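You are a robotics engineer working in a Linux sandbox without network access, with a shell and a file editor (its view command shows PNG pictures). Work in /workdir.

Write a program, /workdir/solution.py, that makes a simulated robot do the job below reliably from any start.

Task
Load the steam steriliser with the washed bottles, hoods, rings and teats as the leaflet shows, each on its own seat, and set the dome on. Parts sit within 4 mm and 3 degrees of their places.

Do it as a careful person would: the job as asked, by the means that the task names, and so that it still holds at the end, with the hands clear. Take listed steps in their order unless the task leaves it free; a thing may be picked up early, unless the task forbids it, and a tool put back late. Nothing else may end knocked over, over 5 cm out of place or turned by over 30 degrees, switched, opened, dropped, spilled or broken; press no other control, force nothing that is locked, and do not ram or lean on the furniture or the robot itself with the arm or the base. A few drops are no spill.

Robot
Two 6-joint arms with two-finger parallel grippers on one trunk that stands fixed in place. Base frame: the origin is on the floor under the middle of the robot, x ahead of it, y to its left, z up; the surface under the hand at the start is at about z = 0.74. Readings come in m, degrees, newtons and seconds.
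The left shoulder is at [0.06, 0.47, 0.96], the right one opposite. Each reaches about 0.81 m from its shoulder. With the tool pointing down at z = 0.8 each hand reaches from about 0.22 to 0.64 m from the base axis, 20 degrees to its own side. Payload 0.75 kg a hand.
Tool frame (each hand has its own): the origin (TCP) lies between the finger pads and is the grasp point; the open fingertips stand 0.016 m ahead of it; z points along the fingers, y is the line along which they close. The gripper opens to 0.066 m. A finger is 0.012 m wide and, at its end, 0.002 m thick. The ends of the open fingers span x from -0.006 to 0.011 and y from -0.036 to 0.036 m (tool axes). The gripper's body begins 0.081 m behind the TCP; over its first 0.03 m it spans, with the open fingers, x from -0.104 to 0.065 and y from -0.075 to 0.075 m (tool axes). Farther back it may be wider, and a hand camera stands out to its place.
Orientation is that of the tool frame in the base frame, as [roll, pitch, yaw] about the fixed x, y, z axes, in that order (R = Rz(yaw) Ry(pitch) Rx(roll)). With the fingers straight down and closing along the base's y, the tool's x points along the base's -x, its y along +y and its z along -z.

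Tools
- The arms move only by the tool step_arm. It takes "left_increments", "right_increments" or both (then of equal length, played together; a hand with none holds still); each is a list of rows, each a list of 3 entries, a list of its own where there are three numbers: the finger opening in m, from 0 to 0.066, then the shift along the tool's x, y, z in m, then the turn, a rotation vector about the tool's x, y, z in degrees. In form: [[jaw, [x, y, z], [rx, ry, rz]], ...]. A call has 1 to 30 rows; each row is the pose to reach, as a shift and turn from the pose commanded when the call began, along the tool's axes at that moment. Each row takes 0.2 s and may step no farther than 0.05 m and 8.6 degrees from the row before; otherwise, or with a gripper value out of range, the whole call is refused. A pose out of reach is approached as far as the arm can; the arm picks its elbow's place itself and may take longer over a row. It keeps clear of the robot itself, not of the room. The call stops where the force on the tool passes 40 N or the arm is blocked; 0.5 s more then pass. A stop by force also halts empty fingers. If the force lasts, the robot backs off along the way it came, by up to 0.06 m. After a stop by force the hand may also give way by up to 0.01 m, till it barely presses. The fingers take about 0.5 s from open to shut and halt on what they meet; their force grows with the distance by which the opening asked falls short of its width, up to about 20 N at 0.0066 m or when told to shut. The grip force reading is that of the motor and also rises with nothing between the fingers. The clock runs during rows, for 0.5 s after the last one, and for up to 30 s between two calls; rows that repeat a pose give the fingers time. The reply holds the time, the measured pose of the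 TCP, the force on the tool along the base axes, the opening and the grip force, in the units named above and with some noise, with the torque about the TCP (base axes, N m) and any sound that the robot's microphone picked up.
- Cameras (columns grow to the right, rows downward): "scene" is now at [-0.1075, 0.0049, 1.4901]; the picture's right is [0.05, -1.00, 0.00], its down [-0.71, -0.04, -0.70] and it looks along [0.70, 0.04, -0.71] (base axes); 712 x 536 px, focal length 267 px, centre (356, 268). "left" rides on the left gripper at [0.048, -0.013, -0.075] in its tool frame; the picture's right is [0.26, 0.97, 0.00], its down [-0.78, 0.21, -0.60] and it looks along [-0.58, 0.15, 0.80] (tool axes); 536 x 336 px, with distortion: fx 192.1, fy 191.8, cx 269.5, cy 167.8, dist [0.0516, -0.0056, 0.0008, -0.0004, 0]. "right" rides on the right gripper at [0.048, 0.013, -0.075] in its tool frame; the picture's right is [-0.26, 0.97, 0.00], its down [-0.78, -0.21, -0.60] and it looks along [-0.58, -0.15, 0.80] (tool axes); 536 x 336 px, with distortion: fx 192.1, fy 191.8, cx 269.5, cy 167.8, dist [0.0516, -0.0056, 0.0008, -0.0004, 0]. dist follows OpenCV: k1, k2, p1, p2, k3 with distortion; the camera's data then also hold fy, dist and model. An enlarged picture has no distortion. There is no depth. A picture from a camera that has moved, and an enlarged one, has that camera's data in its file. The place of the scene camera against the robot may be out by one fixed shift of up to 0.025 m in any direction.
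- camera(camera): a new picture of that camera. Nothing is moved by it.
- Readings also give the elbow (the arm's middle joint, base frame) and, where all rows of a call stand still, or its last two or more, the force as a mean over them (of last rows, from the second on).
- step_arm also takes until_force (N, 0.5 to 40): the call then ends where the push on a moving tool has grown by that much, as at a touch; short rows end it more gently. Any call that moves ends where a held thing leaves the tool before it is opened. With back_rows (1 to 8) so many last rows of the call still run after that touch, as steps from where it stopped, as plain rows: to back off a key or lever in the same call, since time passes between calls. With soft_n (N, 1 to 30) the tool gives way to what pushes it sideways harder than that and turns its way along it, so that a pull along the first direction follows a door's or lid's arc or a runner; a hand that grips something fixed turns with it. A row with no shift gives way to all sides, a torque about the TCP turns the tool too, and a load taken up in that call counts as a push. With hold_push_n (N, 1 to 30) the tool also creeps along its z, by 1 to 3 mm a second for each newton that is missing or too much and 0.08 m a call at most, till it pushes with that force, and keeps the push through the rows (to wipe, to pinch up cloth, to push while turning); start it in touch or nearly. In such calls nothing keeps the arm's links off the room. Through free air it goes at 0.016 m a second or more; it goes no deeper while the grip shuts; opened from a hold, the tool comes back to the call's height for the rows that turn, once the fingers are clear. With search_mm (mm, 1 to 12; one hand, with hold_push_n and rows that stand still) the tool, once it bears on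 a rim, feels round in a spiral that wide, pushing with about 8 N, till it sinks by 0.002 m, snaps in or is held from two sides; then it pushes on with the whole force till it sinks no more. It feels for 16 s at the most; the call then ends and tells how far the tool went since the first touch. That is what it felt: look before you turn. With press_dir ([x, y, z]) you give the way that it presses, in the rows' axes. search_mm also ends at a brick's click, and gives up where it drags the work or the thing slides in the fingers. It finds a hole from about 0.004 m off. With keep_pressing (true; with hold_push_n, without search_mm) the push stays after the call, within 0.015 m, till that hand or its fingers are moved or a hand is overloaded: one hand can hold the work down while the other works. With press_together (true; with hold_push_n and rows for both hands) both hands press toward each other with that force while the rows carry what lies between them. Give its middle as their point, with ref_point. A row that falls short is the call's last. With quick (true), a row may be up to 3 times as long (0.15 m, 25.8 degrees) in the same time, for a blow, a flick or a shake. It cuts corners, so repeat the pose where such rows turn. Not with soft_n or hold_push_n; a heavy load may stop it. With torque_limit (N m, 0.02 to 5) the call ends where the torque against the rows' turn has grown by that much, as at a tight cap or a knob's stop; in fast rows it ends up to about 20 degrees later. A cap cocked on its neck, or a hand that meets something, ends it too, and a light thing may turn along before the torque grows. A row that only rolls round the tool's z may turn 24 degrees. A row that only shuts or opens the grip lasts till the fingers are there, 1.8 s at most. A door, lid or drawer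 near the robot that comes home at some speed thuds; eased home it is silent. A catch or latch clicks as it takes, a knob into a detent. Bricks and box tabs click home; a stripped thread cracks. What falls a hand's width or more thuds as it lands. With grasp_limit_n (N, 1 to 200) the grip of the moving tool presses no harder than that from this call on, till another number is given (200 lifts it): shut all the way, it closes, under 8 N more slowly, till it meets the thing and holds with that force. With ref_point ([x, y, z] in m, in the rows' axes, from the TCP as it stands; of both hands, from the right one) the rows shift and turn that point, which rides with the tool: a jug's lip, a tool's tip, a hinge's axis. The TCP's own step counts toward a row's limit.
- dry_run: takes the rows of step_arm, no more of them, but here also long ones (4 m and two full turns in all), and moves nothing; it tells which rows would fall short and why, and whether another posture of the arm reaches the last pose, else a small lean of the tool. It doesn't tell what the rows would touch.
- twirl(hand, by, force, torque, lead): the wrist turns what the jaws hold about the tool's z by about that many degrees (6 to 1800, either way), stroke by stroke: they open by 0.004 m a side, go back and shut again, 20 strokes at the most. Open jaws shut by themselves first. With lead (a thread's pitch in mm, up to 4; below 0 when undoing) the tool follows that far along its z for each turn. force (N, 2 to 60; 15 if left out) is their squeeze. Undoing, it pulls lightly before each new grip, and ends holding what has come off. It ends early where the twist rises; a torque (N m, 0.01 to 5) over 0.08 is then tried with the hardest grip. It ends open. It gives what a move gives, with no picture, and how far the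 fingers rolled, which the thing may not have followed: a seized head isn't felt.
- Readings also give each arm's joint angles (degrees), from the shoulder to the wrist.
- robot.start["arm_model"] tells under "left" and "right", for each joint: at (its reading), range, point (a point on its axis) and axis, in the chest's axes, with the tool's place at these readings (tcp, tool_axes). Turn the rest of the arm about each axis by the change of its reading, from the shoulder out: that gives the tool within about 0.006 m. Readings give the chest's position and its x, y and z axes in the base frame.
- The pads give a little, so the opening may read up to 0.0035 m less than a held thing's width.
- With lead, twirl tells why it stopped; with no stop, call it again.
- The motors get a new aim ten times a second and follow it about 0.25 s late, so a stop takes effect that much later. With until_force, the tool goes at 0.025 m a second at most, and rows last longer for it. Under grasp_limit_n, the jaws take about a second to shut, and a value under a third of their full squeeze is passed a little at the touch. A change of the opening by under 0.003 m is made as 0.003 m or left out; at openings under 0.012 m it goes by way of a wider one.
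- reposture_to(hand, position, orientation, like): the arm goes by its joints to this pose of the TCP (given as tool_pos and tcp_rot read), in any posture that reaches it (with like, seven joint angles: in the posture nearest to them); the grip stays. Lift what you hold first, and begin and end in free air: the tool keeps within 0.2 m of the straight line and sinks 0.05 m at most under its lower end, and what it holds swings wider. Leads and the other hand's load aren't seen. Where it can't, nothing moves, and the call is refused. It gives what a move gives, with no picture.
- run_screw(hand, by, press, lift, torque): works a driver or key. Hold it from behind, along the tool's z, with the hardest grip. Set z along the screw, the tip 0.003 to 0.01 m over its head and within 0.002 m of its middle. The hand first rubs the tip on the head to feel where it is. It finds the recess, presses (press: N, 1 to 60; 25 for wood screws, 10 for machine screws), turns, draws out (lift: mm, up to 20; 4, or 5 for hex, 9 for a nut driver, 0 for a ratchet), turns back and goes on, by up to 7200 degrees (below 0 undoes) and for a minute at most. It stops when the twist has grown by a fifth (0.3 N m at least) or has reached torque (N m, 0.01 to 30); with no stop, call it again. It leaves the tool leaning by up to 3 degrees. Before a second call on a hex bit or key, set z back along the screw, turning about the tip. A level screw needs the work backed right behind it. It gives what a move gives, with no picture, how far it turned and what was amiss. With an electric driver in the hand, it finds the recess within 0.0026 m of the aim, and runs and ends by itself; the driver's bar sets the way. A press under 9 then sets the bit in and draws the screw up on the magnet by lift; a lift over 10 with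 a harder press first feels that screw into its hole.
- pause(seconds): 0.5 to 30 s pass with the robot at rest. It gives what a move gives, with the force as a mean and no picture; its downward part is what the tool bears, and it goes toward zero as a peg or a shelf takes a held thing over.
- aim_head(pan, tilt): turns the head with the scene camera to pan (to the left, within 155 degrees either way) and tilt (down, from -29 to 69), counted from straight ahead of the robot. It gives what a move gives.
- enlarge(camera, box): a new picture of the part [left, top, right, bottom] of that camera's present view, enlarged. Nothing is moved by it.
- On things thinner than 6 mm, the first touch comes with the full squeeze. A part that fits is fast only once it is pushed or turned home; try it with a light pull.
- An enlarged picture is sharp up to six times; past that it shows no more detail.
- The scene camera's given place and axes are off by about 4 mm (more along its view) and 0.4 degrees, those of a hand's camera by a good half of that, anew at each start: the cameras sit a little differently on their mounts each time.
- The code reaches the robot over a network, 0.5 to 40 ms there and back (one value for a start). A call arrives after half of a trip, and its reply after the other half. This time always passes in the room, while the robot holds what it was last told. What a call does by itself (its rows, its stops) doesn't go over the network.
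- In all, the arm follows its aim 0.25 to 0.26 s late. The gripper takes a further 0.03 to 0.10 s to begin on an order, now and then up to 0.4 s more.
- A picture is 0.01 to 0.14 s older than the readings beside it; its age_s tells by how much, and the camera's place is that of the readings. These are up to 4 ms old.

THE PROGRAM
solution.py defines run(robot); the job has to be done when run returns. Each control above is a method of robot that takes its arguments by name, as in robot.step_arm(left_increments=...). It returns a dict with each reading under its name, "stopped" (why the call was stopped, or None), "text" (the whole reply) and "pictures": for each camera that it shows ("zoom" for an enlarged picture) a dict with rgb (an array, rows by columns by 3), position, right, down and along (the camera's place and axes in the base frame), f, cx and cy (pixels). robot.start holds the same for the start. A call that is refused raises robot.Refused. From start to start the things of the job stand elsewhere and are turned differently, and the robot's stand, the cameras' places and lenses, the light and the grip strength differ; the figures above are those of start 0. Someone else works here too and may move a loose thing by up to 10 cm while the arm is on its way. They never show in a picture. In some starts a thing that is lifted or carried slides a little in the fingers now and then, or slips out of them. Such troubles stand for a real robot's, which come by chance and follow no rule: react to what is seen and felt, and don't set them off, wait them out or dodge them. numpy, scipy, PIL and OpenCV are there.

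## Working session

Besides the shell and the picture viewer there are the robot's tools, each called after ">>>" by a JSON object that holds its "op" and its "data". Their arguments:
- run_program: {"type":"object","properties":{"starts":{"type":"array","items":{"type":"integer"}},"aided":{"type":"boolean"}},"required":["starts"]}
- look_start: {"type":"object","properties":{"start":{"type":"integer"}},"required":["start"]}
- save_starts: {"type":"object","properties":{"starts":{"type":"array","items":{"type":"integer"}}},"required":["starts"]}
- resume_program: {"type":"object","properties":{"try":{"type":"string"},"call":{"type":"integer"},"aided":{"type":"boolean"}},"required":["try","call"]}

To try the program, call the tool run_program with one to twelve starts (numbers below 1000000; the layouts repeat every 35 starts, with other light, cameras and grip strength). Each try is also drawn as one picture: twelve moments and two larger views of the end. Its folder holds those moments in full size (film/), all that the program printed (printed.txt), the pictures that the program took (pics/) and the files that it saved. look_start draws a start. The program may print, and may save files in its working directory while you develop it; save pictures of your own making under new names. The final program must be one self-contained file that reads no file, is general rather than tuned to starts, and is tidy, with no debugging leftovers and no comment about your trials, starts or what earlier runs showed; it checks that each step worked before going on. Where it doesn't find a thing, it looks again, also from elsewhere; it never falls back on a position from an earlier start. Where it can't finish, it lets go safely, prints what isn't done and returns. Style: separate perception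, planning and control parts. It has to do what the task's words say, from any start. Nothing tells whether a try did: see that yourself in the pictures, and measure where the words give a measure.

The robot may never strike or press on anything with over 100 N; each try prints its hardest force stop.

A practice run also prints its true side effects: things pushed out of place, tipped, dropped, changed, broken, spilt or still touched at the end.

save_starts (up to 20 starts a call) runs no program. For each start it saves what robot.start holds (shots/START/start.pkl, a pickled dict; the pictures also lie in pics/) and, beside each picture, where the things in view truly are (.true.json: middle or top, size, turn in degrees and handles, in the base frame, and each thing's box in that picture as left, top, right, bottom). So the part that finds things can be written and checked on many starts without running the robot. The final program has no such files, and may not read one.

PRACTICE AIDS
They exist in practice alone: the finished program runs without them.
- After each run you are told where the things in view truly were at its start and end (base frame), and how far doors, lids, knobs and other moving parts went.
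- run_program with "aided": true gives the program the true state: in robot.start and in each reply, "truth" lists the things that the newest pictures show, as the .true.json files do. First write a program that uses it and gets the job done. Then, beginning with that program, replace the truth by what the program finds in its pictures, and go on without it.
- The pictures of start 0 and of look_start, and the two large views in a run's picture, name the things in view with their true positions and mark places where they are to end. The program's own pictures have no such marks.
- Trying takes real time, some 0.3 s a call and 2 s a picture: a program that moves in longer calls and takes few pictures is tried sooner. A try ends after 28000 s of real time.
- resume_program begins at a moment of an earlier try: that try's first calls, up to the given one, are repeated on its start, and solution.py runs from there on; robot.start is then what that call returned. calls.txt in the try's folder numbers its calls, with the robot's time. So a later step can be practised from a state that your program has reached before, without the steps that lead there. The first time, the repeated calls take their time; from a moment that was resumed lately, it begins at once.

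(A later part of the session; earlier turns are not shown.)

```bash
cd /workdir && cat src/27_robot.py src/30_fitting.py
```

```text
# =====================================================================================
# The robot: its hand, its joints, and the errors of both
# =====================================================================================

SIDES = ("left", "right")
WIDE_OPEN = 0.066
PAD = np.array([3.5, 0.0, 12.0]) * MM       # where the fingers touch what they hold, in the tool's frame
DOWN = np.diag([-1.0, 1.0, -1.0])
# The hand as stacks of rectangles (z, x0, x1, y0, y1) in mm; a finger's y counts outward from the opening.
FINGER = [(16, -1.6, 8.6, 0, 2.2), (-30, -17.6, 19, 4.4, 21), (-50, -25, 31, 6, 29), (-81, -20, 24, 6, 29)]
HAND_BODY = [
    [(-81, -18, 20, -75, 75), (-104, -20, 22, -75, 75)],
    [(-81, -18, 20, -42, 42), (-104, -34, 36, -42, 42)],
    [(-104, -32, 32, -32, 32), (-230, -32, 32, -32, 32)],
    [(-96, -108, -30, -23, 23), (-145, -113, -30, -23, 23)],
]
HAND_CAMERA = [(-68, 46, 60, 5, 23), (-80, 42, 66, 4, 25), (-100, 30, 58, 4, 25)]      # mirrored on the left hand


def tool_axes(yaw, tilt):
    """Fingers down, closing level, and pointing by `tilt` toward the bearing `yaw`."""
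    return rot([0, 0, yaw]) @ rot([0, -tilt, 0]) @ DOWN


def tool_yaw(place):
    return bearing(place[:3, 1]) - 90


def prisms(stack):
    corners = [[(x, y, z) for x in (x0, x1) for y in (y0, y1)] for z, x0, x1, y0, y1 in stack]
    return [np.array([lower, upper], float) * MM for lower, upper in zip(corners, corners[1:])]


def finger_prisms(opening):
    return [(prism + [0, opening / 2, 0]) * [1, side, 1] for prism in prisms(FINGER) for side in (-1, 1)]


def hand_prisms(side, opening):
    camera = [prism * [1, -1 if side == "left" else 1, 1] for prism in prisms(HAND_CAMERA)]
    return finger_prisms(opening) + camera + [prism for stack in HAND_BODY for prism in prisms(stack)]


@functools.lru_cache(maxsize=None)
def hand_points(side, opening, spacing=10 * MM):
    """Points over the surface of the hand."""
    points = []
    for prism in hand_prisms(side, opening):
        corners = prism.reshape(2, 2, 2, 3)
        counts = [2 + int(np.abs(np.diff(corners, axis=axis)).max() / spacing) for axis in range(3)]
        shares = np.stack(np.meshgrid(*(np.linspace(0, 1, count) for count in counts)), -1).reshape(-1, 3)
        shares = shares[np.any(shares % 1 == 0, 1)]
        weights = np.stack([1 - shares, shares], -1)
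        points.append(np.einsum("ni,nj,nk,ijkc->nc", weights[:, 0], weights[:, 1], weights[:, 2], corners))
    return np.concatenate(points)


def fingertip_shape(opening):
    """The edges of the fingers' ends as the hand's own camera sees them."""
    edges = [((-17.6, 4.35, -30), (-1.6, 0, 15), (-1, 0, 0)), ((-0.6, 0, 16), (7.6, 0, 15.9), (0, 0, 1)),
             ((8.6, 2.2, 15), (13.8, 12.6, -10), (1, 0.5, 0.3))]
    out = np.array([[0, 1, 0], [0, 1, 0], [0, 0, 0]]) * opening / 2 / MM
    return Shape([Wire([(np.array(edge) + out) * [1, side, 1] for edge in edges for side in (-1, 1)], DARK)])


class Chain:
    """The joints of one arm: turret, shoulder, elbow, forearm roll, wrist pitch and wrist roll."""

    OFFSETS = np.array([[0, 0, 0], [0, 0, 0], [0.0595, 0, 0.3], [0, 0, 0.2], [0, 0, 0.1], [0, 0, 0.1047]])
    HAND, UPPER, FORE = 0.1997, math.hypot(0.0595, 0.3), 0.3
    MASSES = [(1, (0.02, 0, 0.2), 0.8), (2, (0, 0, 0.1), 0.33), (3, (0, 0, 0.06), 0.41), (4, (0, 0, 0.04), 0.12),
              (5, (-0.015, 0, -0.015), 0.55)]
    USUAL_TORQUES = np.array([1.0, 6.0, 3.0, 0.5, 0.5, 0.1])

    def __init__(self, side, start):
        model, used = start["arm_model"][side], [0, 1, 3, 4, 5, 6]
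        self.shoulder = np.array(model["point"][1]) + start["chest position"]
        self.limits = np.array(model["range"], float)[used]
        self.sign = math.copysign(1, model["axis"][0][2])
        self.axes = np.array([[0, 0, self.sign], [0, 1, 0], [0, 1, 0], [0, 0, self.sign], [0, 1, 0], [0, 0, self.sign]])

    def links(self, joints):
        """The poses of the six links and of the tool."""
        links = [pose(self.shoulder)]
        for offset, axis, angle in zip(self.OFFSETS, self.axes, joints):
            links.append(links[-1] @ pose(offset, rot(axis * angle)))
        return np.array(links[1:] + [links[-1] @ pose([0, 0, self.HAND - self.OFFSETS[-1, 2]])])

    def stretch(self, place):
        """Distance from the shoulder to the wrist."""
        return norm(place[:3, 3] - self.HAND * place[:3, 2] - self.shoulder)

    def joints(self, place):
        """Joint angles for a pose of the tool, elbow up; a pose out of reach gives a straight arm."""
        wrist = place[:3, 3] - self.HAND * place[:3, 2] - self.shoulder
        bend = math.acos(np.clip((wrist @ wrist - self.UPPER**2 - self.FORE**2) / (2 * self.UPPER * self.FORE), -1, 1))
        lean = (math.atan2(math.hypot(*wrist[:2]), wrist[2])
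                - math.atan2(self.FORE * math.sin(bend), self.UPPER + self.FORE * math.cos(bend)))
        crank = math.atan2(self.OFFSETS[2, 0], self.OFFSETS[2, 2])
        rest = (rot([0, 0, bearing(wrist)]) @ rot([0, math.degrees(lean + bend), 0])).T @ place[:3, :3]
        return np.degrees([self.sign * math.atan2(wrist[1], wrist[0]), lean - crank, bend + crank,
                           self.sign * math.atan2(rest[1, 2], rest[0, 2]), math.acos(np.clip(rest[2, 2], -1, 1)),
                           self.sign * math.atan2(rest[2, 1], -rest[2, 0])])

    @staticmethod
    def cramped(joints, slack=0.0):
        """Whether the wrist is so straight, or so far bent back, that the forearm would have to whirl."""
        return joints[4] < 16 + slack or abs(joints[3]) > 125 - slack

    def joint_axes(self, links):
        return np.einsum("jab,jb->ja", links[:6, :3, :3], self.axes)

    def loads(self, links):
        """Gravity's torque on each joint, as a share of what is usual for that joint."""
        moments = np.zeros((6, 3))
        for link, centre, mass in self.MASSES:
            moments[:link + 1] += 9.81 * mass * (apply(links[link], centre) - links[:link + 1, :3, 3])
        axes = self.joint_axes(links)
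        return (moments[:, 0] * axes[:, 1] - moments[:, 1] * axes[:, 0]) / self.USUAL_TORQUES


class Calibration:
    """Kalman filter for how far the hand truly lies from where the motors read it.

    Its unknowns have unit variance: a small shift and turn of every link, an offset, a sag and a wobble of
    every joint, and a rest that holds only near the posture in which it was seen.
    """

    BASE, LINK, REST = doubt(15, 15, 0.4, 0.5), doubt(1.5, 1.5, 0.3, 0.3), doubt(1.0, 1.0, 0.2, 0.2)
    OFFSET, SAG, WOBBLE = 2.0, np.array([0, 1.0, 1.0, 1.0, 1.0, 0.3]), 0.7
    REST_FADES_OVER = 40.0

    def __init__(self, chain):
        self.chain = chain
        self.seen_at = np.zeros(6)
        size = self.slopes(self.seen_at).shape[1]
        self.mean, self.covariance = np.zeros(size), np.eye(size)

    def slopes(self, joints):
        """The twist of the tool that each unknown causes."""
        links = self.chain.links(joints)
        frames = np.r_[[pose(self.chain.shoulder)], links]
        levers = np.radians(links[-1, :3, 3] - frames[:, :3, 3])
        spatial = np.zeros((len(frames), 6, 6))
        spatial[:, :3, :3] = spatial[:, 3:, 3:] = frames[:, :3, :3]
        spatial[:, :3, 3:] = np.cross(frames[:, :3, :3], levers[:, :, None], axis=1)
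        turns = np.einsum("jab,jb->aj", spatial[1:7, :, 3:], self.chain.axes)
        gains = (self.OFFSET, self.SAG * self.chain.loads(links),
                 self.WOBBLE * np.sin(np.radians(joints)), self.WOBBLE * np.cos(np.radians(joints)))
        return np.hstack([spatial[0] @ self.BASE, *(spatial[1:] @ self.LINK), *(turns * gain for gain in gains), self.REST])

    def belief(self, joints):
        """Mean and covariance of the unknowns in this posture."""
        keep = np.ones(len(self.mean))
        keep[-6:] = 0.98 * math.exp(-norm(joints - self.seen_at) / self.REST_FADES_OVER)
        return self.mean * keep, self.covariance * np.outer(keep, keep) + np.diag(1 - keep**2)

    def error(self, joints):
        return self.slopes(joints) @ self.belief(joints)[0]

    def doubt(self, joints):
        slopes = self.slopes(joints)
        return np.linalg.cholesky(slopes @ self.belief(joints)[1] @ slopes.T)

    def learn(self, joints, fit):
        """Take in a fit of the tool's pose that was made with doubt(joints) as its unknowns."""
        mean, covariance = self.belief(joints)
        gain = covariance @ np.linalg.solve(self.doubt(joints), self.slopes(joints)).T
        self.mean = mean + gain @ fit.change
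        self.covariance = covariance - gain @ (np.eye(6) - fit.covariance) @ gain.T
        self.seen_at = joints


class Friction:
    """Kalman filters for how far each joint comes to rest from its command, by load and way of travel."""

    FIRST_GUESS = [[0, 0, -0.15, 0], [0, 0.6, -0.2, -0.4], [0, 0, -0.2, -0.2],
                   [0, 0.3, -0.25, 0], [0, -0.6, -0.25, 0], [0, 0, -0.3, 0]]
    SPREADS = np.array([0.5, 0.5, 0.15, 0.2])
    SCATTER = np.array([0.06, 0.15, 0.2, 0.2, 0.2, 0.2])

    def __init__(self):
        self.mean = np.array(self.FIRST_GUESS, float)
        self.covariance = np.tile(np.diag(self.SPREADS**2), (6, 1, 1))

    @staticmethod
    def features(loads, ways):
        return np.stack([np.ones(6), loads, ways, ways * np.abs(loads)], 1)

    def lag(self, loads, ways):
        return np.sum(self.mean * self.features(loads, ways), 1)

    def learn(self, loads, ways, lag, travel):
        for j, features in enumerate(self.features(loads, ways)):
            drift = self.SCATTER[j] * (0.5 + min(travel / 20, 1.0))
            self.covariance[j] += np.diag([drift, 0.1 * drift, 0.2 * drift, 0]) ** 2
            if ways[j]:
                gain = self.covariance[j] @ features / (features @ self.covariance[j] @ features + self.SCATTER[j] ** 2)
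                self.mean[j] += gain * (lag[j] - self.mean[j] @ features)
                self.covariance[j] -= np.outer(gain, features @ self.covariance[j])


# =====================================================================================
# Perception: fitting shapes to pictures
# =====================================================================================

EDGE_NOISE = 1.0    # pixels; generous, since neighbouring edge points err alike
Fit = namedtuple("Fit", "local change covariance found expected")


def camera_pose(data):
    axes = np.array([data["right"], data["down"], data["along"]]).T
    return pose(data["position"], Rotation.from_matrix(axes).as_matrix())


class Picture:
    """A picture with its lens and the frame of the camera that took it."""

    def __init__(self, data, camera):
        self.camera = camera
        self.rgb = cv2.GaussianBlur(np.asarray(data["rgb"], np.float32), (0, 0), 0.7)
        self.size = np.array(self.rgb.shape[1::-1])
        self.focal = np.array([data["f"], data.get("fy", data["f"])], float)
        self.centre = np.array([data["cx"], data["cy"]], float) - 0.5
        self.distortion = np.array(data.get("dist", np.zeros(5)), float)
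        self.covered = np.zeros(self.rgb.shape[:2], np.uint8)

    def project(self, points):
        """Pixels of points given in the camera's frame."""
        flat = points[..., :2] / np.maximum(points[..., 2:], 1e-3)
        if self.distortion.any():
            x, y = np.moveaxis(flat, -1, 0)
            k1, k2, p1, p2, k3 = self.distortion
            r2 = np.minimum(x * x + y * y, 4.0)
            gain = 1 + r2 * (k1 + r2 * (k2 + r2 * k3))
            flat = np.stack([x * gain + 2 * p1 * x * y + p2 * (r2 + 2 * x * x),
                             y * gain + p1 * (r2 + 2 * y * y) + 2 * p2 * x * y], -1)
        return flat * self.focal + self.centre

    def sample(self, pixels):
        """Colours at a two-dimensional array of pixel places."""
        return cv2.remap(self.rgb, pixels.astype(np.float32), None, cv2.INTER_LINEAR, borderMode=cv2.BORDER_REPLICATE)

    def shows(self, pixels, border=3):
        inside = np.all((pixels >= border) & (pixels <= self.size - 1 - border), -1)
        column, row = np.moveaxis(np.clip(pixels, 0, self.size - 1).astype(int), -1, 0)
        return inside & (self.covered[row, column] == 0)

    def cover(self, points):
        """Leave out the part of the picture behind a convex body."""
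        points = apply(inverse(self.camera.place), points)
        points = points[points[:, 2] > 5 * MM]
        if len(points) > 2:
            hull = cv2.convexHull(np.clip(self.project(points), -9000, 9000).astype(np.int32))
            cv2.fillConvexPoly(self.covered, hull, 1)
            cv2.polylines(self.covered, [hull], True, 1, 5)


def in_line(one, other, eye):
    """Whether two things may overlap as seen from the eye."""
    rays = [apply(thing.place, thing.shape.middle) - eye for thing in (one, other)]
    lengths = [norm(ray) for ray in rays]
    widths = [math.asin(1.2 * thing.shape.radius / length) if length > 1.2 * thing.shape.radius else math.pi
              for thing, length in zip((one, other), lengths)]
    return math.acos(np.clip(rays[0] @ rays[1] / lengths[0] / lengths[1], -1, 1)) < sum(widths)


class Outline:
    """The edge points of a thing that a picture should show, with the other things in the way."""

    def __init__(self, picture, thing, others=(), most=None):
        self.picture, self.thing = picture, thing
        place, eye = self.place(), picture.camera.position
        own_eye = inverse(place)[:3, 3]
        edges = thing.shape.edges(own_eye)
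        index = np.flatnonzero(edges.facing)
        seen = apply(place, edges.points[index])
        index = index[(seen[:, 2] > 10 * MM) & picture.shows(picture.project(seen))]
        index = index[~hidden_by(thing.shape.opaque, edges.points[index], own_eye)]
        for other in others:
            if len(index) and other is not thing and in_line(thing, other, eye):
                into = inverse(other.place)
                index = index[~hidden_by(other.shape.body, apply(into @ thing.place, edges.points[index]), apply(into, eye))]
        if most and len(index) > most:
            index = index[np.linspace(0, len(index) - 1, most).astype(int)]
        self.points, self.kinds = edges.points[index], edges.kinds[index]
        self.pixels = self.project()
        along, out = (picture.project(apply(place, self.points + 0.1 * MM * way[index])) - self.pixels
                      for way in (edges.tangents, edges.outward))
        normals = along[:, ::-1] * [1, -1] / np.maximum(np.linalg.norm(along, axis=1, keepdims=True), 1e-9)
        self.normals = normals * np.where(np.sum(normals * out, 1, keepdims=True) < 0, -1, 1)

    def __len__(self):
        return len(self.points)

    def place(self):
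        return inverse(self.picture.camera.place) @ self.thing.place

    def project(self):
        return self.picture.project(apply(self.place(), self.points))

    def evidence(self, pixels, gap=2.0):
        """How well (-1 to 1) the colours either side of each edge point agree, for rows of shifted outlines."""
        weights = CONTRASTS[self.kinds]
        inner, outer = (self.picture.sample(pixels + side * gap * self.normals) + 8 for side in (-1, 1))
        step = np.einsum("mnc,nc->mn", np.log(inner / outer), (weights[:, :3] / weights[:, 3:]).astype(np.float32))
        return np.clip(step, -1, 1) * (self.kinds != LINE) * self.picture.shows(pixels)

    def match(self, reach):
        """Look across each edge for the like edge in the picture: its offset in pixels and how sure it is."""
        step = 0.5 if reach <= 6 else 1.0
        gap, half = int(2 / step), int(1 / step)
        offsets = np.arange(-int(reach / step) - gap - 1, int(reach / step) + gap + 2) * step
        sideways = self.normals[:, None, ::-1] * [1, -1]
        track = self.pixels[:, None] + offsets[:, None] * self.normals[:, None]
        colours = sum(self.picture.sample(track + side * sideways) for side in (-1, 0, 1)) / 3
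        weights = CONTRASTS[self.kinds]
        level = np.sum(np.log(colours + 8) * weights[:, None, :3], -1) / weights[:, 3:]
        before, here, after = level[:, :-2 * gap], level[:, gap:-gap], level[:, 2 * gap:]
        slope = np.linalg.norm(colours[:, 2 * half:] - colours[:, :-2 * half], axis=2)[:, gap - half:half - gap]
        line = (self.kinds == LINE)[:, None]
        strength = np.where(line, before + after - 2 * here, slope)
        sure = np.clip(np.where(line, np.minimum(before, after) - here, before - after), 0, 1)
        offsets = offsets[gap + 1:-gap - 1]
        left, mid, right = strength[:, :-2], strength[:, 1:-1], strength[:, 2:]
        sure = sure[:, 1:-1] * ((mid >= left) & (mid > right))
        merit = sure * np.sqrt(np.maximum(mid, 0)) * np.exp(-0.7 * (offsets / reach) ** 2)
        pick = np.arange(len(merit)), merit.argmax(1)
        bend = np.maximum(2 * mid[pick] - left[pick] - right[pick], 1e-6)
        return offsets[pick[1]] + step * np.clip((right[pick] - left[pick]) / (2 * bend), -0.5, 0.5), sure[pick]


def rough_change(outlines, slopes):
    """Search a grid along the unknowns that move the outlines most; also tells the grid's step in pixels."""
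    stacked = np.concatenate(slopes)
    _, sizes, ways = np.linalg.svd(stacked.reshape(-1, stacked.shape[2]) / math.sqrt(len(stacked)), full_matrices=False)
    count = min(3, int(np.sum(sizes > 1.5)))
    if count == 0:
        return np.zeros(stacked.shape[2]), 0.0
    step = max(2.0, (np.prod(5 * sizes[:count]) / 4000) ** (1 / count))
    axes = [np.arange(-int(2.5 * size / step + 0.5), int(2.5 * size / step + 0.5) + 1) * step / size for size in sizes[:count]]
    changes = np.stack(np.meshgrid(*axes), -1).reshape(-1, count) @ ways[:count]
    score = sum(outline.evidence(outline.pixels + np.einsum("nak,mk->mna", slope, changes), max(2.0, 0.7 * step)).sum(1)
                for outline, slope in zip(outlines, slopes))
    return changes[np.argmax(score / len(stacked) - 0.01 * np.sum(changes**2, 1))], step


def locate(frame, unknowns, picture, shown, others):
    """Fit a frame (a thing, or what carries the camera) so that the things `shown` match the picture.

    `unknowns` are the twists by which the frame may be off. The frame itself is left as it was. The fit tells,
    for each thing shown, how many edge points were expected and how many were found where it puts them.
    """
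    home, size = frame.local, unknowns.shape[1]

    def linearise(change, most=None):
        frame.local = twisted(home, unknowns @ change)
        outlines = {thing: Outline(picture, thing, others, most) for thing in shown}
        outlines = [outline for outline in outlines.values() if len(outline)]
        moves = []
        for unit in np.eye(size):
            frame.local = twisted(home, unknowns @ (change + 1e-3 * unit))
            moves.append([(outline.project() - outline.pixels) / 1e-3 for outline in outlines])
        frame.local = home
        return outlines, [np.stack(move, -1) for move in zip(*moves)]

    nothing = Fit(home, np.zeros(size), np.eye(size), dict.fromkeys(shown, 0), dict.fromkeys(shown, 0))
    outlines, slopes = linearise(nothing.change, max(20, 200 // max(len(shown), 1)))
    if not outlines:
        return nothing
    change, step = rough_change(outlines, slopes)
    for reach in [reach for reach in (18, 12, 8) if reach < 3 * step] + [5, 3, 2]:
        outlines, slopes = linearise(change)
        if not outlines:
            return nothing
        offsets, sure = np.concatenate([outline.match(reach) for outline in outlines], axis=1)
        across = np.concatenate([np.einsum("nak,na->nk", slope, o.normals) for o, slope in zip(outlines, slopes)])
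        scale, update = max(0.5, reach / 4), np.zeros(size)
        for width in (2 * scale, 1.5 * scale, scale, scale):
            weight = sure**2 / (1 + ((offsets - across @ update) / width) ** 2) ** 2 / max(EDGE_NOISE, scale) ** 2
            information = across.T @ (weight[:, None] * across) + np.eye(size)
            update = np.linalg.solve(information, across.T @ (weight * offsets) - change)
        change = change + update
    hits = np.split((sure > 0.4) & (np.abs(offsets - across @ update) < 1.2), np.cumsum([len(o) for o in outlines]))
    return Fit(twisted(home, unknowns @ change), change, np.linalg.inv(information),
               {**nothing.found, **{o.thing: int(hit[o.kinds != LILAC].sum()) for o, hit in zip(outlines, hits)}},
               {**nothing.expected, **{o.thing: int(np.sum(o.kinds != LILAC)) for o in outlines}})


def support(fit):
    """The share of the expected edge points that a fit found."""
    return sum(fit.found.values()) / max(sum(fit.expected.values()), 12)


def scan(picture, kind, region, height, rotation=None, step=3 * MM, tile=20):
    """Places in a region (x0, y0, x1, y1) where the picture looks like a thing of this kind, best first."""
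    xs, ys = (np.arange(region[axis], region[axis + 2], step) for axis in (0, 1))
    score = np.zeros((len(xs), len(ys)), np.float32)
    into = inverse(picture.camera.place)
    for i, j in itertools.product(range(0, len(xs), tile), range(0, len(ys), tile)):
        spots = np.stack(np.meshgrid(xs[i:i + tile], ys[j:j + tile], [height], indexing="ij"), -1).reshape(-1, 3)
        probe = Thing(kind, pose(spots.mean(0), rotation), shape=kind.mark)
        outline = Outline(picture, probe, most=48)
        if len(outline) >= 12:
            points = apply(outline.place(), outline.points) + ((spots - probe.position) @ into[:3, :3].T)[:, None]
            block = score[i:i + tile, j:j + tile]
            block[:] = (outline.evidence(picture.project(points), 2.5).sum(1) / max(len(outline), 30)).reshape(block.shape)
    peaks = np.argwhere((score >= cv2.dilate(score, np.ones((7, 7)))) & (score > 0.2))
    return sorted(((float(score[i, j]), pose([xs[i], ys[j], height], rotation)) for i, j in peaks), key=lambda peak: -peak[0])
```

```bash
cd /workdir && cat src/40_seeing.py src/50_planning.py
```

```text
# =====================================================================================
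# Perception: what the cameras tell about the room and the hands
# =====================================================================================

WORKSPACE = (0.15, -0.52, 0.80, 0.72)       # x0, y0, x1, y1 of the table top that is searched
ENLARGEMENT = 4


class Eyes:
    """Keeps the list of things, and the hands' calibrations, in step with the pictures."""

    def __init__(self, robot, arms):
        self.robot, self.arms = robot, arms
        self.things = []
        self.overview = robot.start["pictures"]["scene"]
        self.scene_camera = Frame(camera_pose(self.overview))

    def of_kind(self, kind):
        return [thing for thing in self.things if thing.kind is kind]

    def scene_picture(self, points):
        """Enlarged scene pictures round the points, joined into one, with the arms left out."""
        whole = Picture(self.overview, self.scene_camera)
        pixels = np.clip(whole.project(apply(inverse(self.scene_camera.place), points)), 0, whole.size)
        tile = whole.size // ENLARGEMENT
        counts = np.clip(np.ceil(np.ptp(pixels, axis=0) / tile), 1, ENLARGEMENT).astype(int)
        corner = np.clip((pixels.min(0) + pixels.max(0) - counts * tile) / 2, 0, whole.size - counts * tile).astype(int)
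        tiles = [[self.robot.enlarge(camera="scene", box=[int(edge) for edge in (*start, *(start + tile))])["pictures"]["zoom"]
                  for start in (corner + tile * [column, row] for column in range(counts[0]))] for row in range(counts[1])]
        joined = np.vstack([np.hstack([data["rgb"] for data in row]) for row in tiles])
        picture = Picture({**tiles[0][0], "rgb": joined}, self.scene_camera)
        ball = 45 * MM * np.r_[np.eye(3), -np.eye(3)]
        for arm in self.arms:
            for prism in hand_prisms(arm.side, arm.opening):
                picture.cover(apply(arm.tool.place, prism.reshape(-1, 3)))
            joints = arm.chain.links(arm.joints)[[1, 2, 4], :3, 3]
            for one, other in zip(joints, joints[1:]):
                picture.cover(np.r_[one + ball, other + ball])
        return picture

    def hand_picture(self, arm):
        data = self.robot.camera(camera=arm.side)["pictures"][arm.side]
        picture = Picture(data, arm.camera)
        if not arm.mount_known and arm.held is None:
            fingers = Thing(None, np.eye(4), arm.tool, fingertip_shape(arm.opening))
            unknowns = np.kron(np.eye(2), arm.camera.local[:3, :3]) @ doubt(1.3, 2.6, 0.15, 0.15)
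            fit = locate(arm.camera, unknowns, picture, [fingers], [])
            if support(fit) > 0.7:
                arm.camera.local, arm.mount_known = fit.local, True
        for prism in finger_prisms(arm.opening):
            picture.cover(apply(arm.tool.place, prism.reshape(-1, 3)))
        return picture

    def orient(self, arm, picture, landmarks):
        """Find where the hand truly is from things whose places are known; tells whether that worked."""
        fit = locate(arm.tool, arm.calibration.doubt(arm.joints), picture, landmarks, self.things)
        trusted = support(fit) > 0.45 and sum(fit.found.values()) >= 25 and norm(fit.change) < 7
        if trusted:
            arm.calibration.learn(arm.joints, fit)
            arm.set_reading(arm.reading)
        return trusted

    def look(self, arm, unsure=None):
        """Take a hand picture and orient the hand by all that stands still, but for one thing."""
        picture = self.hand_picture(arm)
        self.orient(arm, picture, [thing for thing in self.things if thing not in (unsure, arm.held)])
        return picture

    def refit(self, thing, picture, unknowns, least=0.5):
        """Correct a thing's place from a picture; tells whether it was seen. The unknowns are in the room's axes."""
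        if thing.parent is not None:
            unknowns = np.kron(np.eye(2), thing.parent.place[:3, :3].T) @ unknowns
        fit = locate(thing, unknowns, picture, [thing], self.things)
        seen = support(fit) > least and norm(fit.change) < 5
        if seen:
            thing.local = fit.local
        return seen

    def find(self, kind, picture, wanted):
        """Add up to so many upright things of a kind, where the picture shows them on free ground."""
        for _, place in scan(picture, kind, WORKSPACE, kind.ground)[:4 * wanted + 8]:
            if wanted == 0:
                break
            if any(norm(place[:2, 3] - other.position[:2]) < 0.8 * (kind.bulk[:, 4].max() + other.kind.bulk[:, 4].max())
                   for other in self.things):
                continue
            unknowns = doubt(3, 0 if self.things else 12, 0, 5 if kind.period else 0)
            thing = Thing(kind, place)
            fits = []
            for yaw in range(-kind.period // 2, max(kind.period // 2, 1), 15):
                thing.local = upright(place[:3, 3], yaw)
                fits.append(locate(thing, unknowns, picture, [thing], self.things))
            best = max(fits, key=support)
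            if support(best) > 0.55:
                thing.local = best.local
                self.things.append(thing)
                wanted -= 1

    def level_scene_camera(self, picture):
        """Move the scene camera's frame so that the steriliser stands upright on the table."""
        steriliser, = self.of_kind(STERILISER)
        self.refit(steriliser, picture, doubt(12, 12, 0.5, 2))
        standing = upright([*steriliser.position[:2], TABLE], bearing(steriliser.place[:3, 0]))
        self.scene_camera.local = standing @ inverse(steriliser.place) @ self.scene_camera.local
        steriliser.local = standing

    def survey(self):
        """Look over the whole table for all things."""
        x0, y0, x1, y1 = WORKSPACE
        picture = self.scene_picture([(x, y, z) for x in (x0, x1) for y in (y0, y1) for z in (TABLE, TABLE + 0.1)])
        if not self.things:
            self.find(STERILISER, picture, 1)
            if not self.things:
                return picture
            self.level_scene_camera(picture)
        for kind in (DOME, RACK, RING, TEAT, BOTTLE, HOOD):
            missing = kind.count - len(self.of_kind(kind))
            if missing:
                self.find(kind, picture, missing)
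        return picture


# =====================================================================================
# Planning: what goes where, in which grip, by which way
# =====================================================================================

# start and goal are poses of the thing, each turned so that the tool is at `pose @ grip`.
Move = namedtuple("Move", "cost arm thing grip start goal")
TILTS = (0, 10, 20, 30, 37, 44, 50, 56)
FINGER_PLAY = 6 * MM
TRAVEL_MARGIN = 9 * MM
# What must be kept clear of, as pillars (x, y, radius, top): the table, and the robot's own stand.
SURROUNDINGS = [(0, 0, 9, TRAY), (-8.815, 0, 9, 0.835), (0.06, 0.47, 0.1, 0.99), (0.06, -0.47, 0.1, 0.99)]


def grip_of(kind, tilt):
    """The tool's pose in the frame of the thing that it holds."""
    axes = tool_axes(0, tilt)
    return pose(kind.handling.height * MM * UP - axes @ PAD, axes)


def open_width(kind):
    return min(WIDE_OPEN, kind.handling.width * MM + 2 * FINGER_PLAY)


def pillars_of(thing):
    x, y, z0, z1, radius = thing.kind.bulk.T
    foot, head = apply(thing.place, np.c_[x, y, z0]), apply(thing.place, np.c_[x, y, z1])
    top = np.maximum(foot[:, 2], head[:, 2]) + radius * norm(thing.place[:2, 2])
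    return np.c_[(foot + head)[:, :2] / 2, radius + np.linalg.norm((head - foot)[:, :2], axis=1) / 2, top]


def bulk_points(kind):
    """Points over the undersides of a thing's cylinders."""
    return np.concatenate([revolve(share * radius, z0, 2 * np.pi * spread(2 * np.pi * share * radius, 10 * MM)) + [x, y, 0]
                           for x, y, z0, _, radius in kind.bulk for share in np.linspace(0, 1, 2 + int(radius / 0.012))])


def offsets(points, pillars, within):
    """For the pillars and points that come within a distance: which points, how far beside, and how far above."""
    low, high = points.min(0), points.max(0)
    outside = np.linalg.norm(pillars[:, :2] - np.clip(pillars[:, :2], low[:2], high[:2]), axis=1) - pillars[:, 2]
    x, y, radius, top = pillars[(outside < within) & (low[2] - pillars[:, 3] < within)].T[:, :, None]
    near = points[:, 2] < top.max(initial=0) + within
    return near, np.hypot(points[near, 0] - x, points[near, 1] - y) - radius, points[near, 2] - top


def clearances(points, padding, pillars, within=30 * MM):
    """The least distance of the padded points from each pillar that is near."""
    near, beside, above = offsets(points, pillars, within)
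    gaps = np.where(np.minimum(beside, above) > 0, np.hypot(beside, above), np.maximum(beside, above))
    return np.r_[(gaps - padding[near]).min(1, initial=within), within]


def lift_needed(points, pillars, margin):
    """How far the points must rise to clear the pillars by a margin."""
    _, beside, above = offsets(points, pillars, margin)
    return (margin - above[beside < margin]).max(initial=0.0)


class Planner:
    """Chooses moves and routes for the room as the list of things has it."""

    def __init__(self, things, arms):
        self.things, self.arms = things, arms

    def first(self, kind):
        return next((thing for thing in self.things if thing.kind is kind), None)

    def pillars(self, without=None):
        leaflet = [[thing.position[0] + 0.21 + 1, thing.position[1], 1, 1.02] for thing in self.things if thing.kind is STERILISER]
        return np.vstack([SURROUNDINGS, *leaflet, *(pillars_of(thing) for thing in self.things if thing is not without)])

    def seats(self, kind):
        """The poses in which things of this kind are to end, the farthest from the left arm first."""
        carrier, spots, height = next((self.first(row[1]), *row[2:]) for row in LEAFLET if row[0] is kind)
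        seats = [carrier.place @ pose(np.array([*spot, height]) * MM) for spot in spots] if carrier else []
        return sorted(seats, key=lambda seat: -norm(seat[:3, 3] - self.arms[0].chain.shoulder))

    def stances(self, arm, kind, place, tilt, pillars):
        """The best few ways (cost, turned pose of the thing) to hold a thing that stands at a place."""
        grip, hand = grip_of(kind, tilt), hand_points(arm.side, open_width(kind))
        padding = np.interp(hand[:, 2], [-80 * MM, 10 * MM], [4 * MM, 0])
        ahead = bearing(place[:3, 3] - arm.chain.shoulder)
        options = []
        for yaw in bearing(place[:3, 0]) + np.arange(0, 360, kind.period or 10):
            aside, turned = abs(wrap(yaw - ahead)), upright(place[:3, 3], yaw)
            ends = [raised(turned @ grip, lift * MM) for lift in (0, kind.handling.lift + 10)]
            stretch = max(arm.chain.stretch(end) for end in ends)
            if aside < 130 and stretch < 0.62:
                gaps = clearances(apply(ends[0], hand), padding, pillars)
                if gaps.min() > 0:
                    cost = (4 * np.exp(-gaps / (4 * MM)).sum() + 0.3 * (aside / 90) ** 2 + 0.2 * ((tilt - 15) / 30) ** 2
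                            + math.exp((stretch - 0.595) / 0.015))
                    options.append((cost, turned, ends))
        reachable = (option[:2] for option in sorted(options, key=lambda option: option[0])
                     if all(arm.reaches(end, 6 * MM) for end in option[2]))
        return list(itertools.islice(reachable, 3))

    def moves(self, arm, starts, goal):
        """The ways for an arm to bring one of several like things, {thing: its pose}, to the goal."""
        kind = next(iter(starts)).kind
        for tilt in TILTS:
            gives = self.stances(arm, kind, goal, tilt, self.pillars(next(iter(starts)) if len(starts) == 1 else None))
            for thing in starts if gives else []:
                takes = self.stances(arm, kind, starts[thing], tilt, self.pillars(thing))
                for (take_cost, start), (give_cost, end) in itertools.product(takes, gives):
                    turn = abs(wrap(bearing(end[:3, 0]) - bearing(start[:3, 0]))) / 90
                    yield Move(take_cost + give_cost + turn * (1.0 if kind.period else 0.1),
                               arm, thing, grip_of(kind, tilt), start, end)

    def direct_move(self, arms, starts, goal):
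        """The best move for which there is a whole route, or None."""
        moves = sorted((move for arm in arms for move in self.moves(arm, starts, goal)), key=lambda move: move.cost)
        return next((move for move in moves[:60]
                     if self.route(move.arm, move.start @ move.grip, move.goal @ move.grip, TRAVEL_MARGIN + 6 * MM,
                                   move.thing, move.grip)[1]), None)

    def free_spots(self, thing):
        """Poses on the bare table to the right of the steriliser at which a thing has room."""
        base, radius = self.first(STERILISER).position, thing.kind.bulk[:, 4].max()
        others = self.pillars(thing)[1:]
        spots = [base + [x, y, 0] for x in np.arange(-0.115, 0.12, 0.015) for y in np.arange(-0.38, -0.1, 0.015)]
        return [upright(spot, bearing(thing.place[:3, 0])) for spot in spots
                if np.min(np.linalg.norm(others[:, :2] - spot[:2], axis=1) - others[:, 2]) > radius + 15 * MM]

    def next_move(self, things, goal):
        """The move that seats one of the things, or else one that hands it on to the other arm by way of the table."""
        move = self.direct_move(self.arms, {thing: thing.place for thing in things}, goal)
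        if move:
            return move
        for thing, (giver, taker) in itertools.product(things, itertools.permutations(self.arms)):
            for spot in sorted(self.free_spots(thing), key=lambda spot: norm(spot[:3, 3] - taker.chain.shoulder))[:12:3]:
                move = self.direct_move([giver], {thing: thing.place}, spot)
                if move and self.direct_move([taker], {thing: spot}, goal):
                    return move
        return None

    def viewpoint(self, move):
        """A pose of the tool, short of the thing, from which its camera sees it well."""
        short = move.start @ pose([-50 * MM, 0, 40 * MM])
        steep = short @ grip_of(move.thing.kind, min(20, 180 - tilt_of(move.grip)))
        return steep if move.arm.reaches(raised(steep, 40 * MM)) else short @ move.grip

    def route(self, arm, start, end, margin, load=None, grip=None):
        """Poses of the tool that lead up from the start and across to the lowest clear pose over the end.

        The list is cut where the arm's reach ends; the second result tells whether it is whole.
        """
        body = hand_points(arm.side, arm.jaw if load is None else open_width(load.kind))
        if load is not None:
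            body = np.r_[body, apply(inverse(grip), bulk_points(load.kind))]
        pillars = self.pillars(load)
        middle = between(start, end, 0.5)
        aside = [wrap(tool_yaw(place) - bearing(place[:3, 3] - arm.chain.shoulder)) for place in (start, middle, end)]
        if abs(wrap(aside[1] - (aside[0] + aside[2]) / 2)) > 90:
            middle = twisted(middle, np.r_[0, 0, 0, 0, 0, 180])
        count = 1 + int(norm(difference(end, start) / [0.03, 0.03, 1, 16, 16, 16]))
        across = [between(one, other, share) for one, other in ((start, middle), (middle, end))
                  for share in np.arange(count) / count] + [end]
        least = np.array([place[2, 3] + lift_needed(apply(place, body), pillars, margin) for place in across])
        for i, place in enumerate(across):
            while least[i] < 1.2 and arm.chain.cramped(arm.chain.joints(arm.reading_for(raised(place, least[i] - place[2, 3]))), 3):
                least[i] += 10 * MM
        least = np.max([least, np.r_[least[1:], 0], np.r_[0, least[:-1]]], 0)
        heights = np.minimum(np.maximum.accumulate(least), np.maximum.accumulate(least[::-1])[::-1])
        path = [raised(place, height - place[2, 3]) for place, height in zip(across, heights)]
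        path = path[:1] + list(itertools.takewhile(arm.reaches, path[1:]))
        return path, len(path) == len(across)
```

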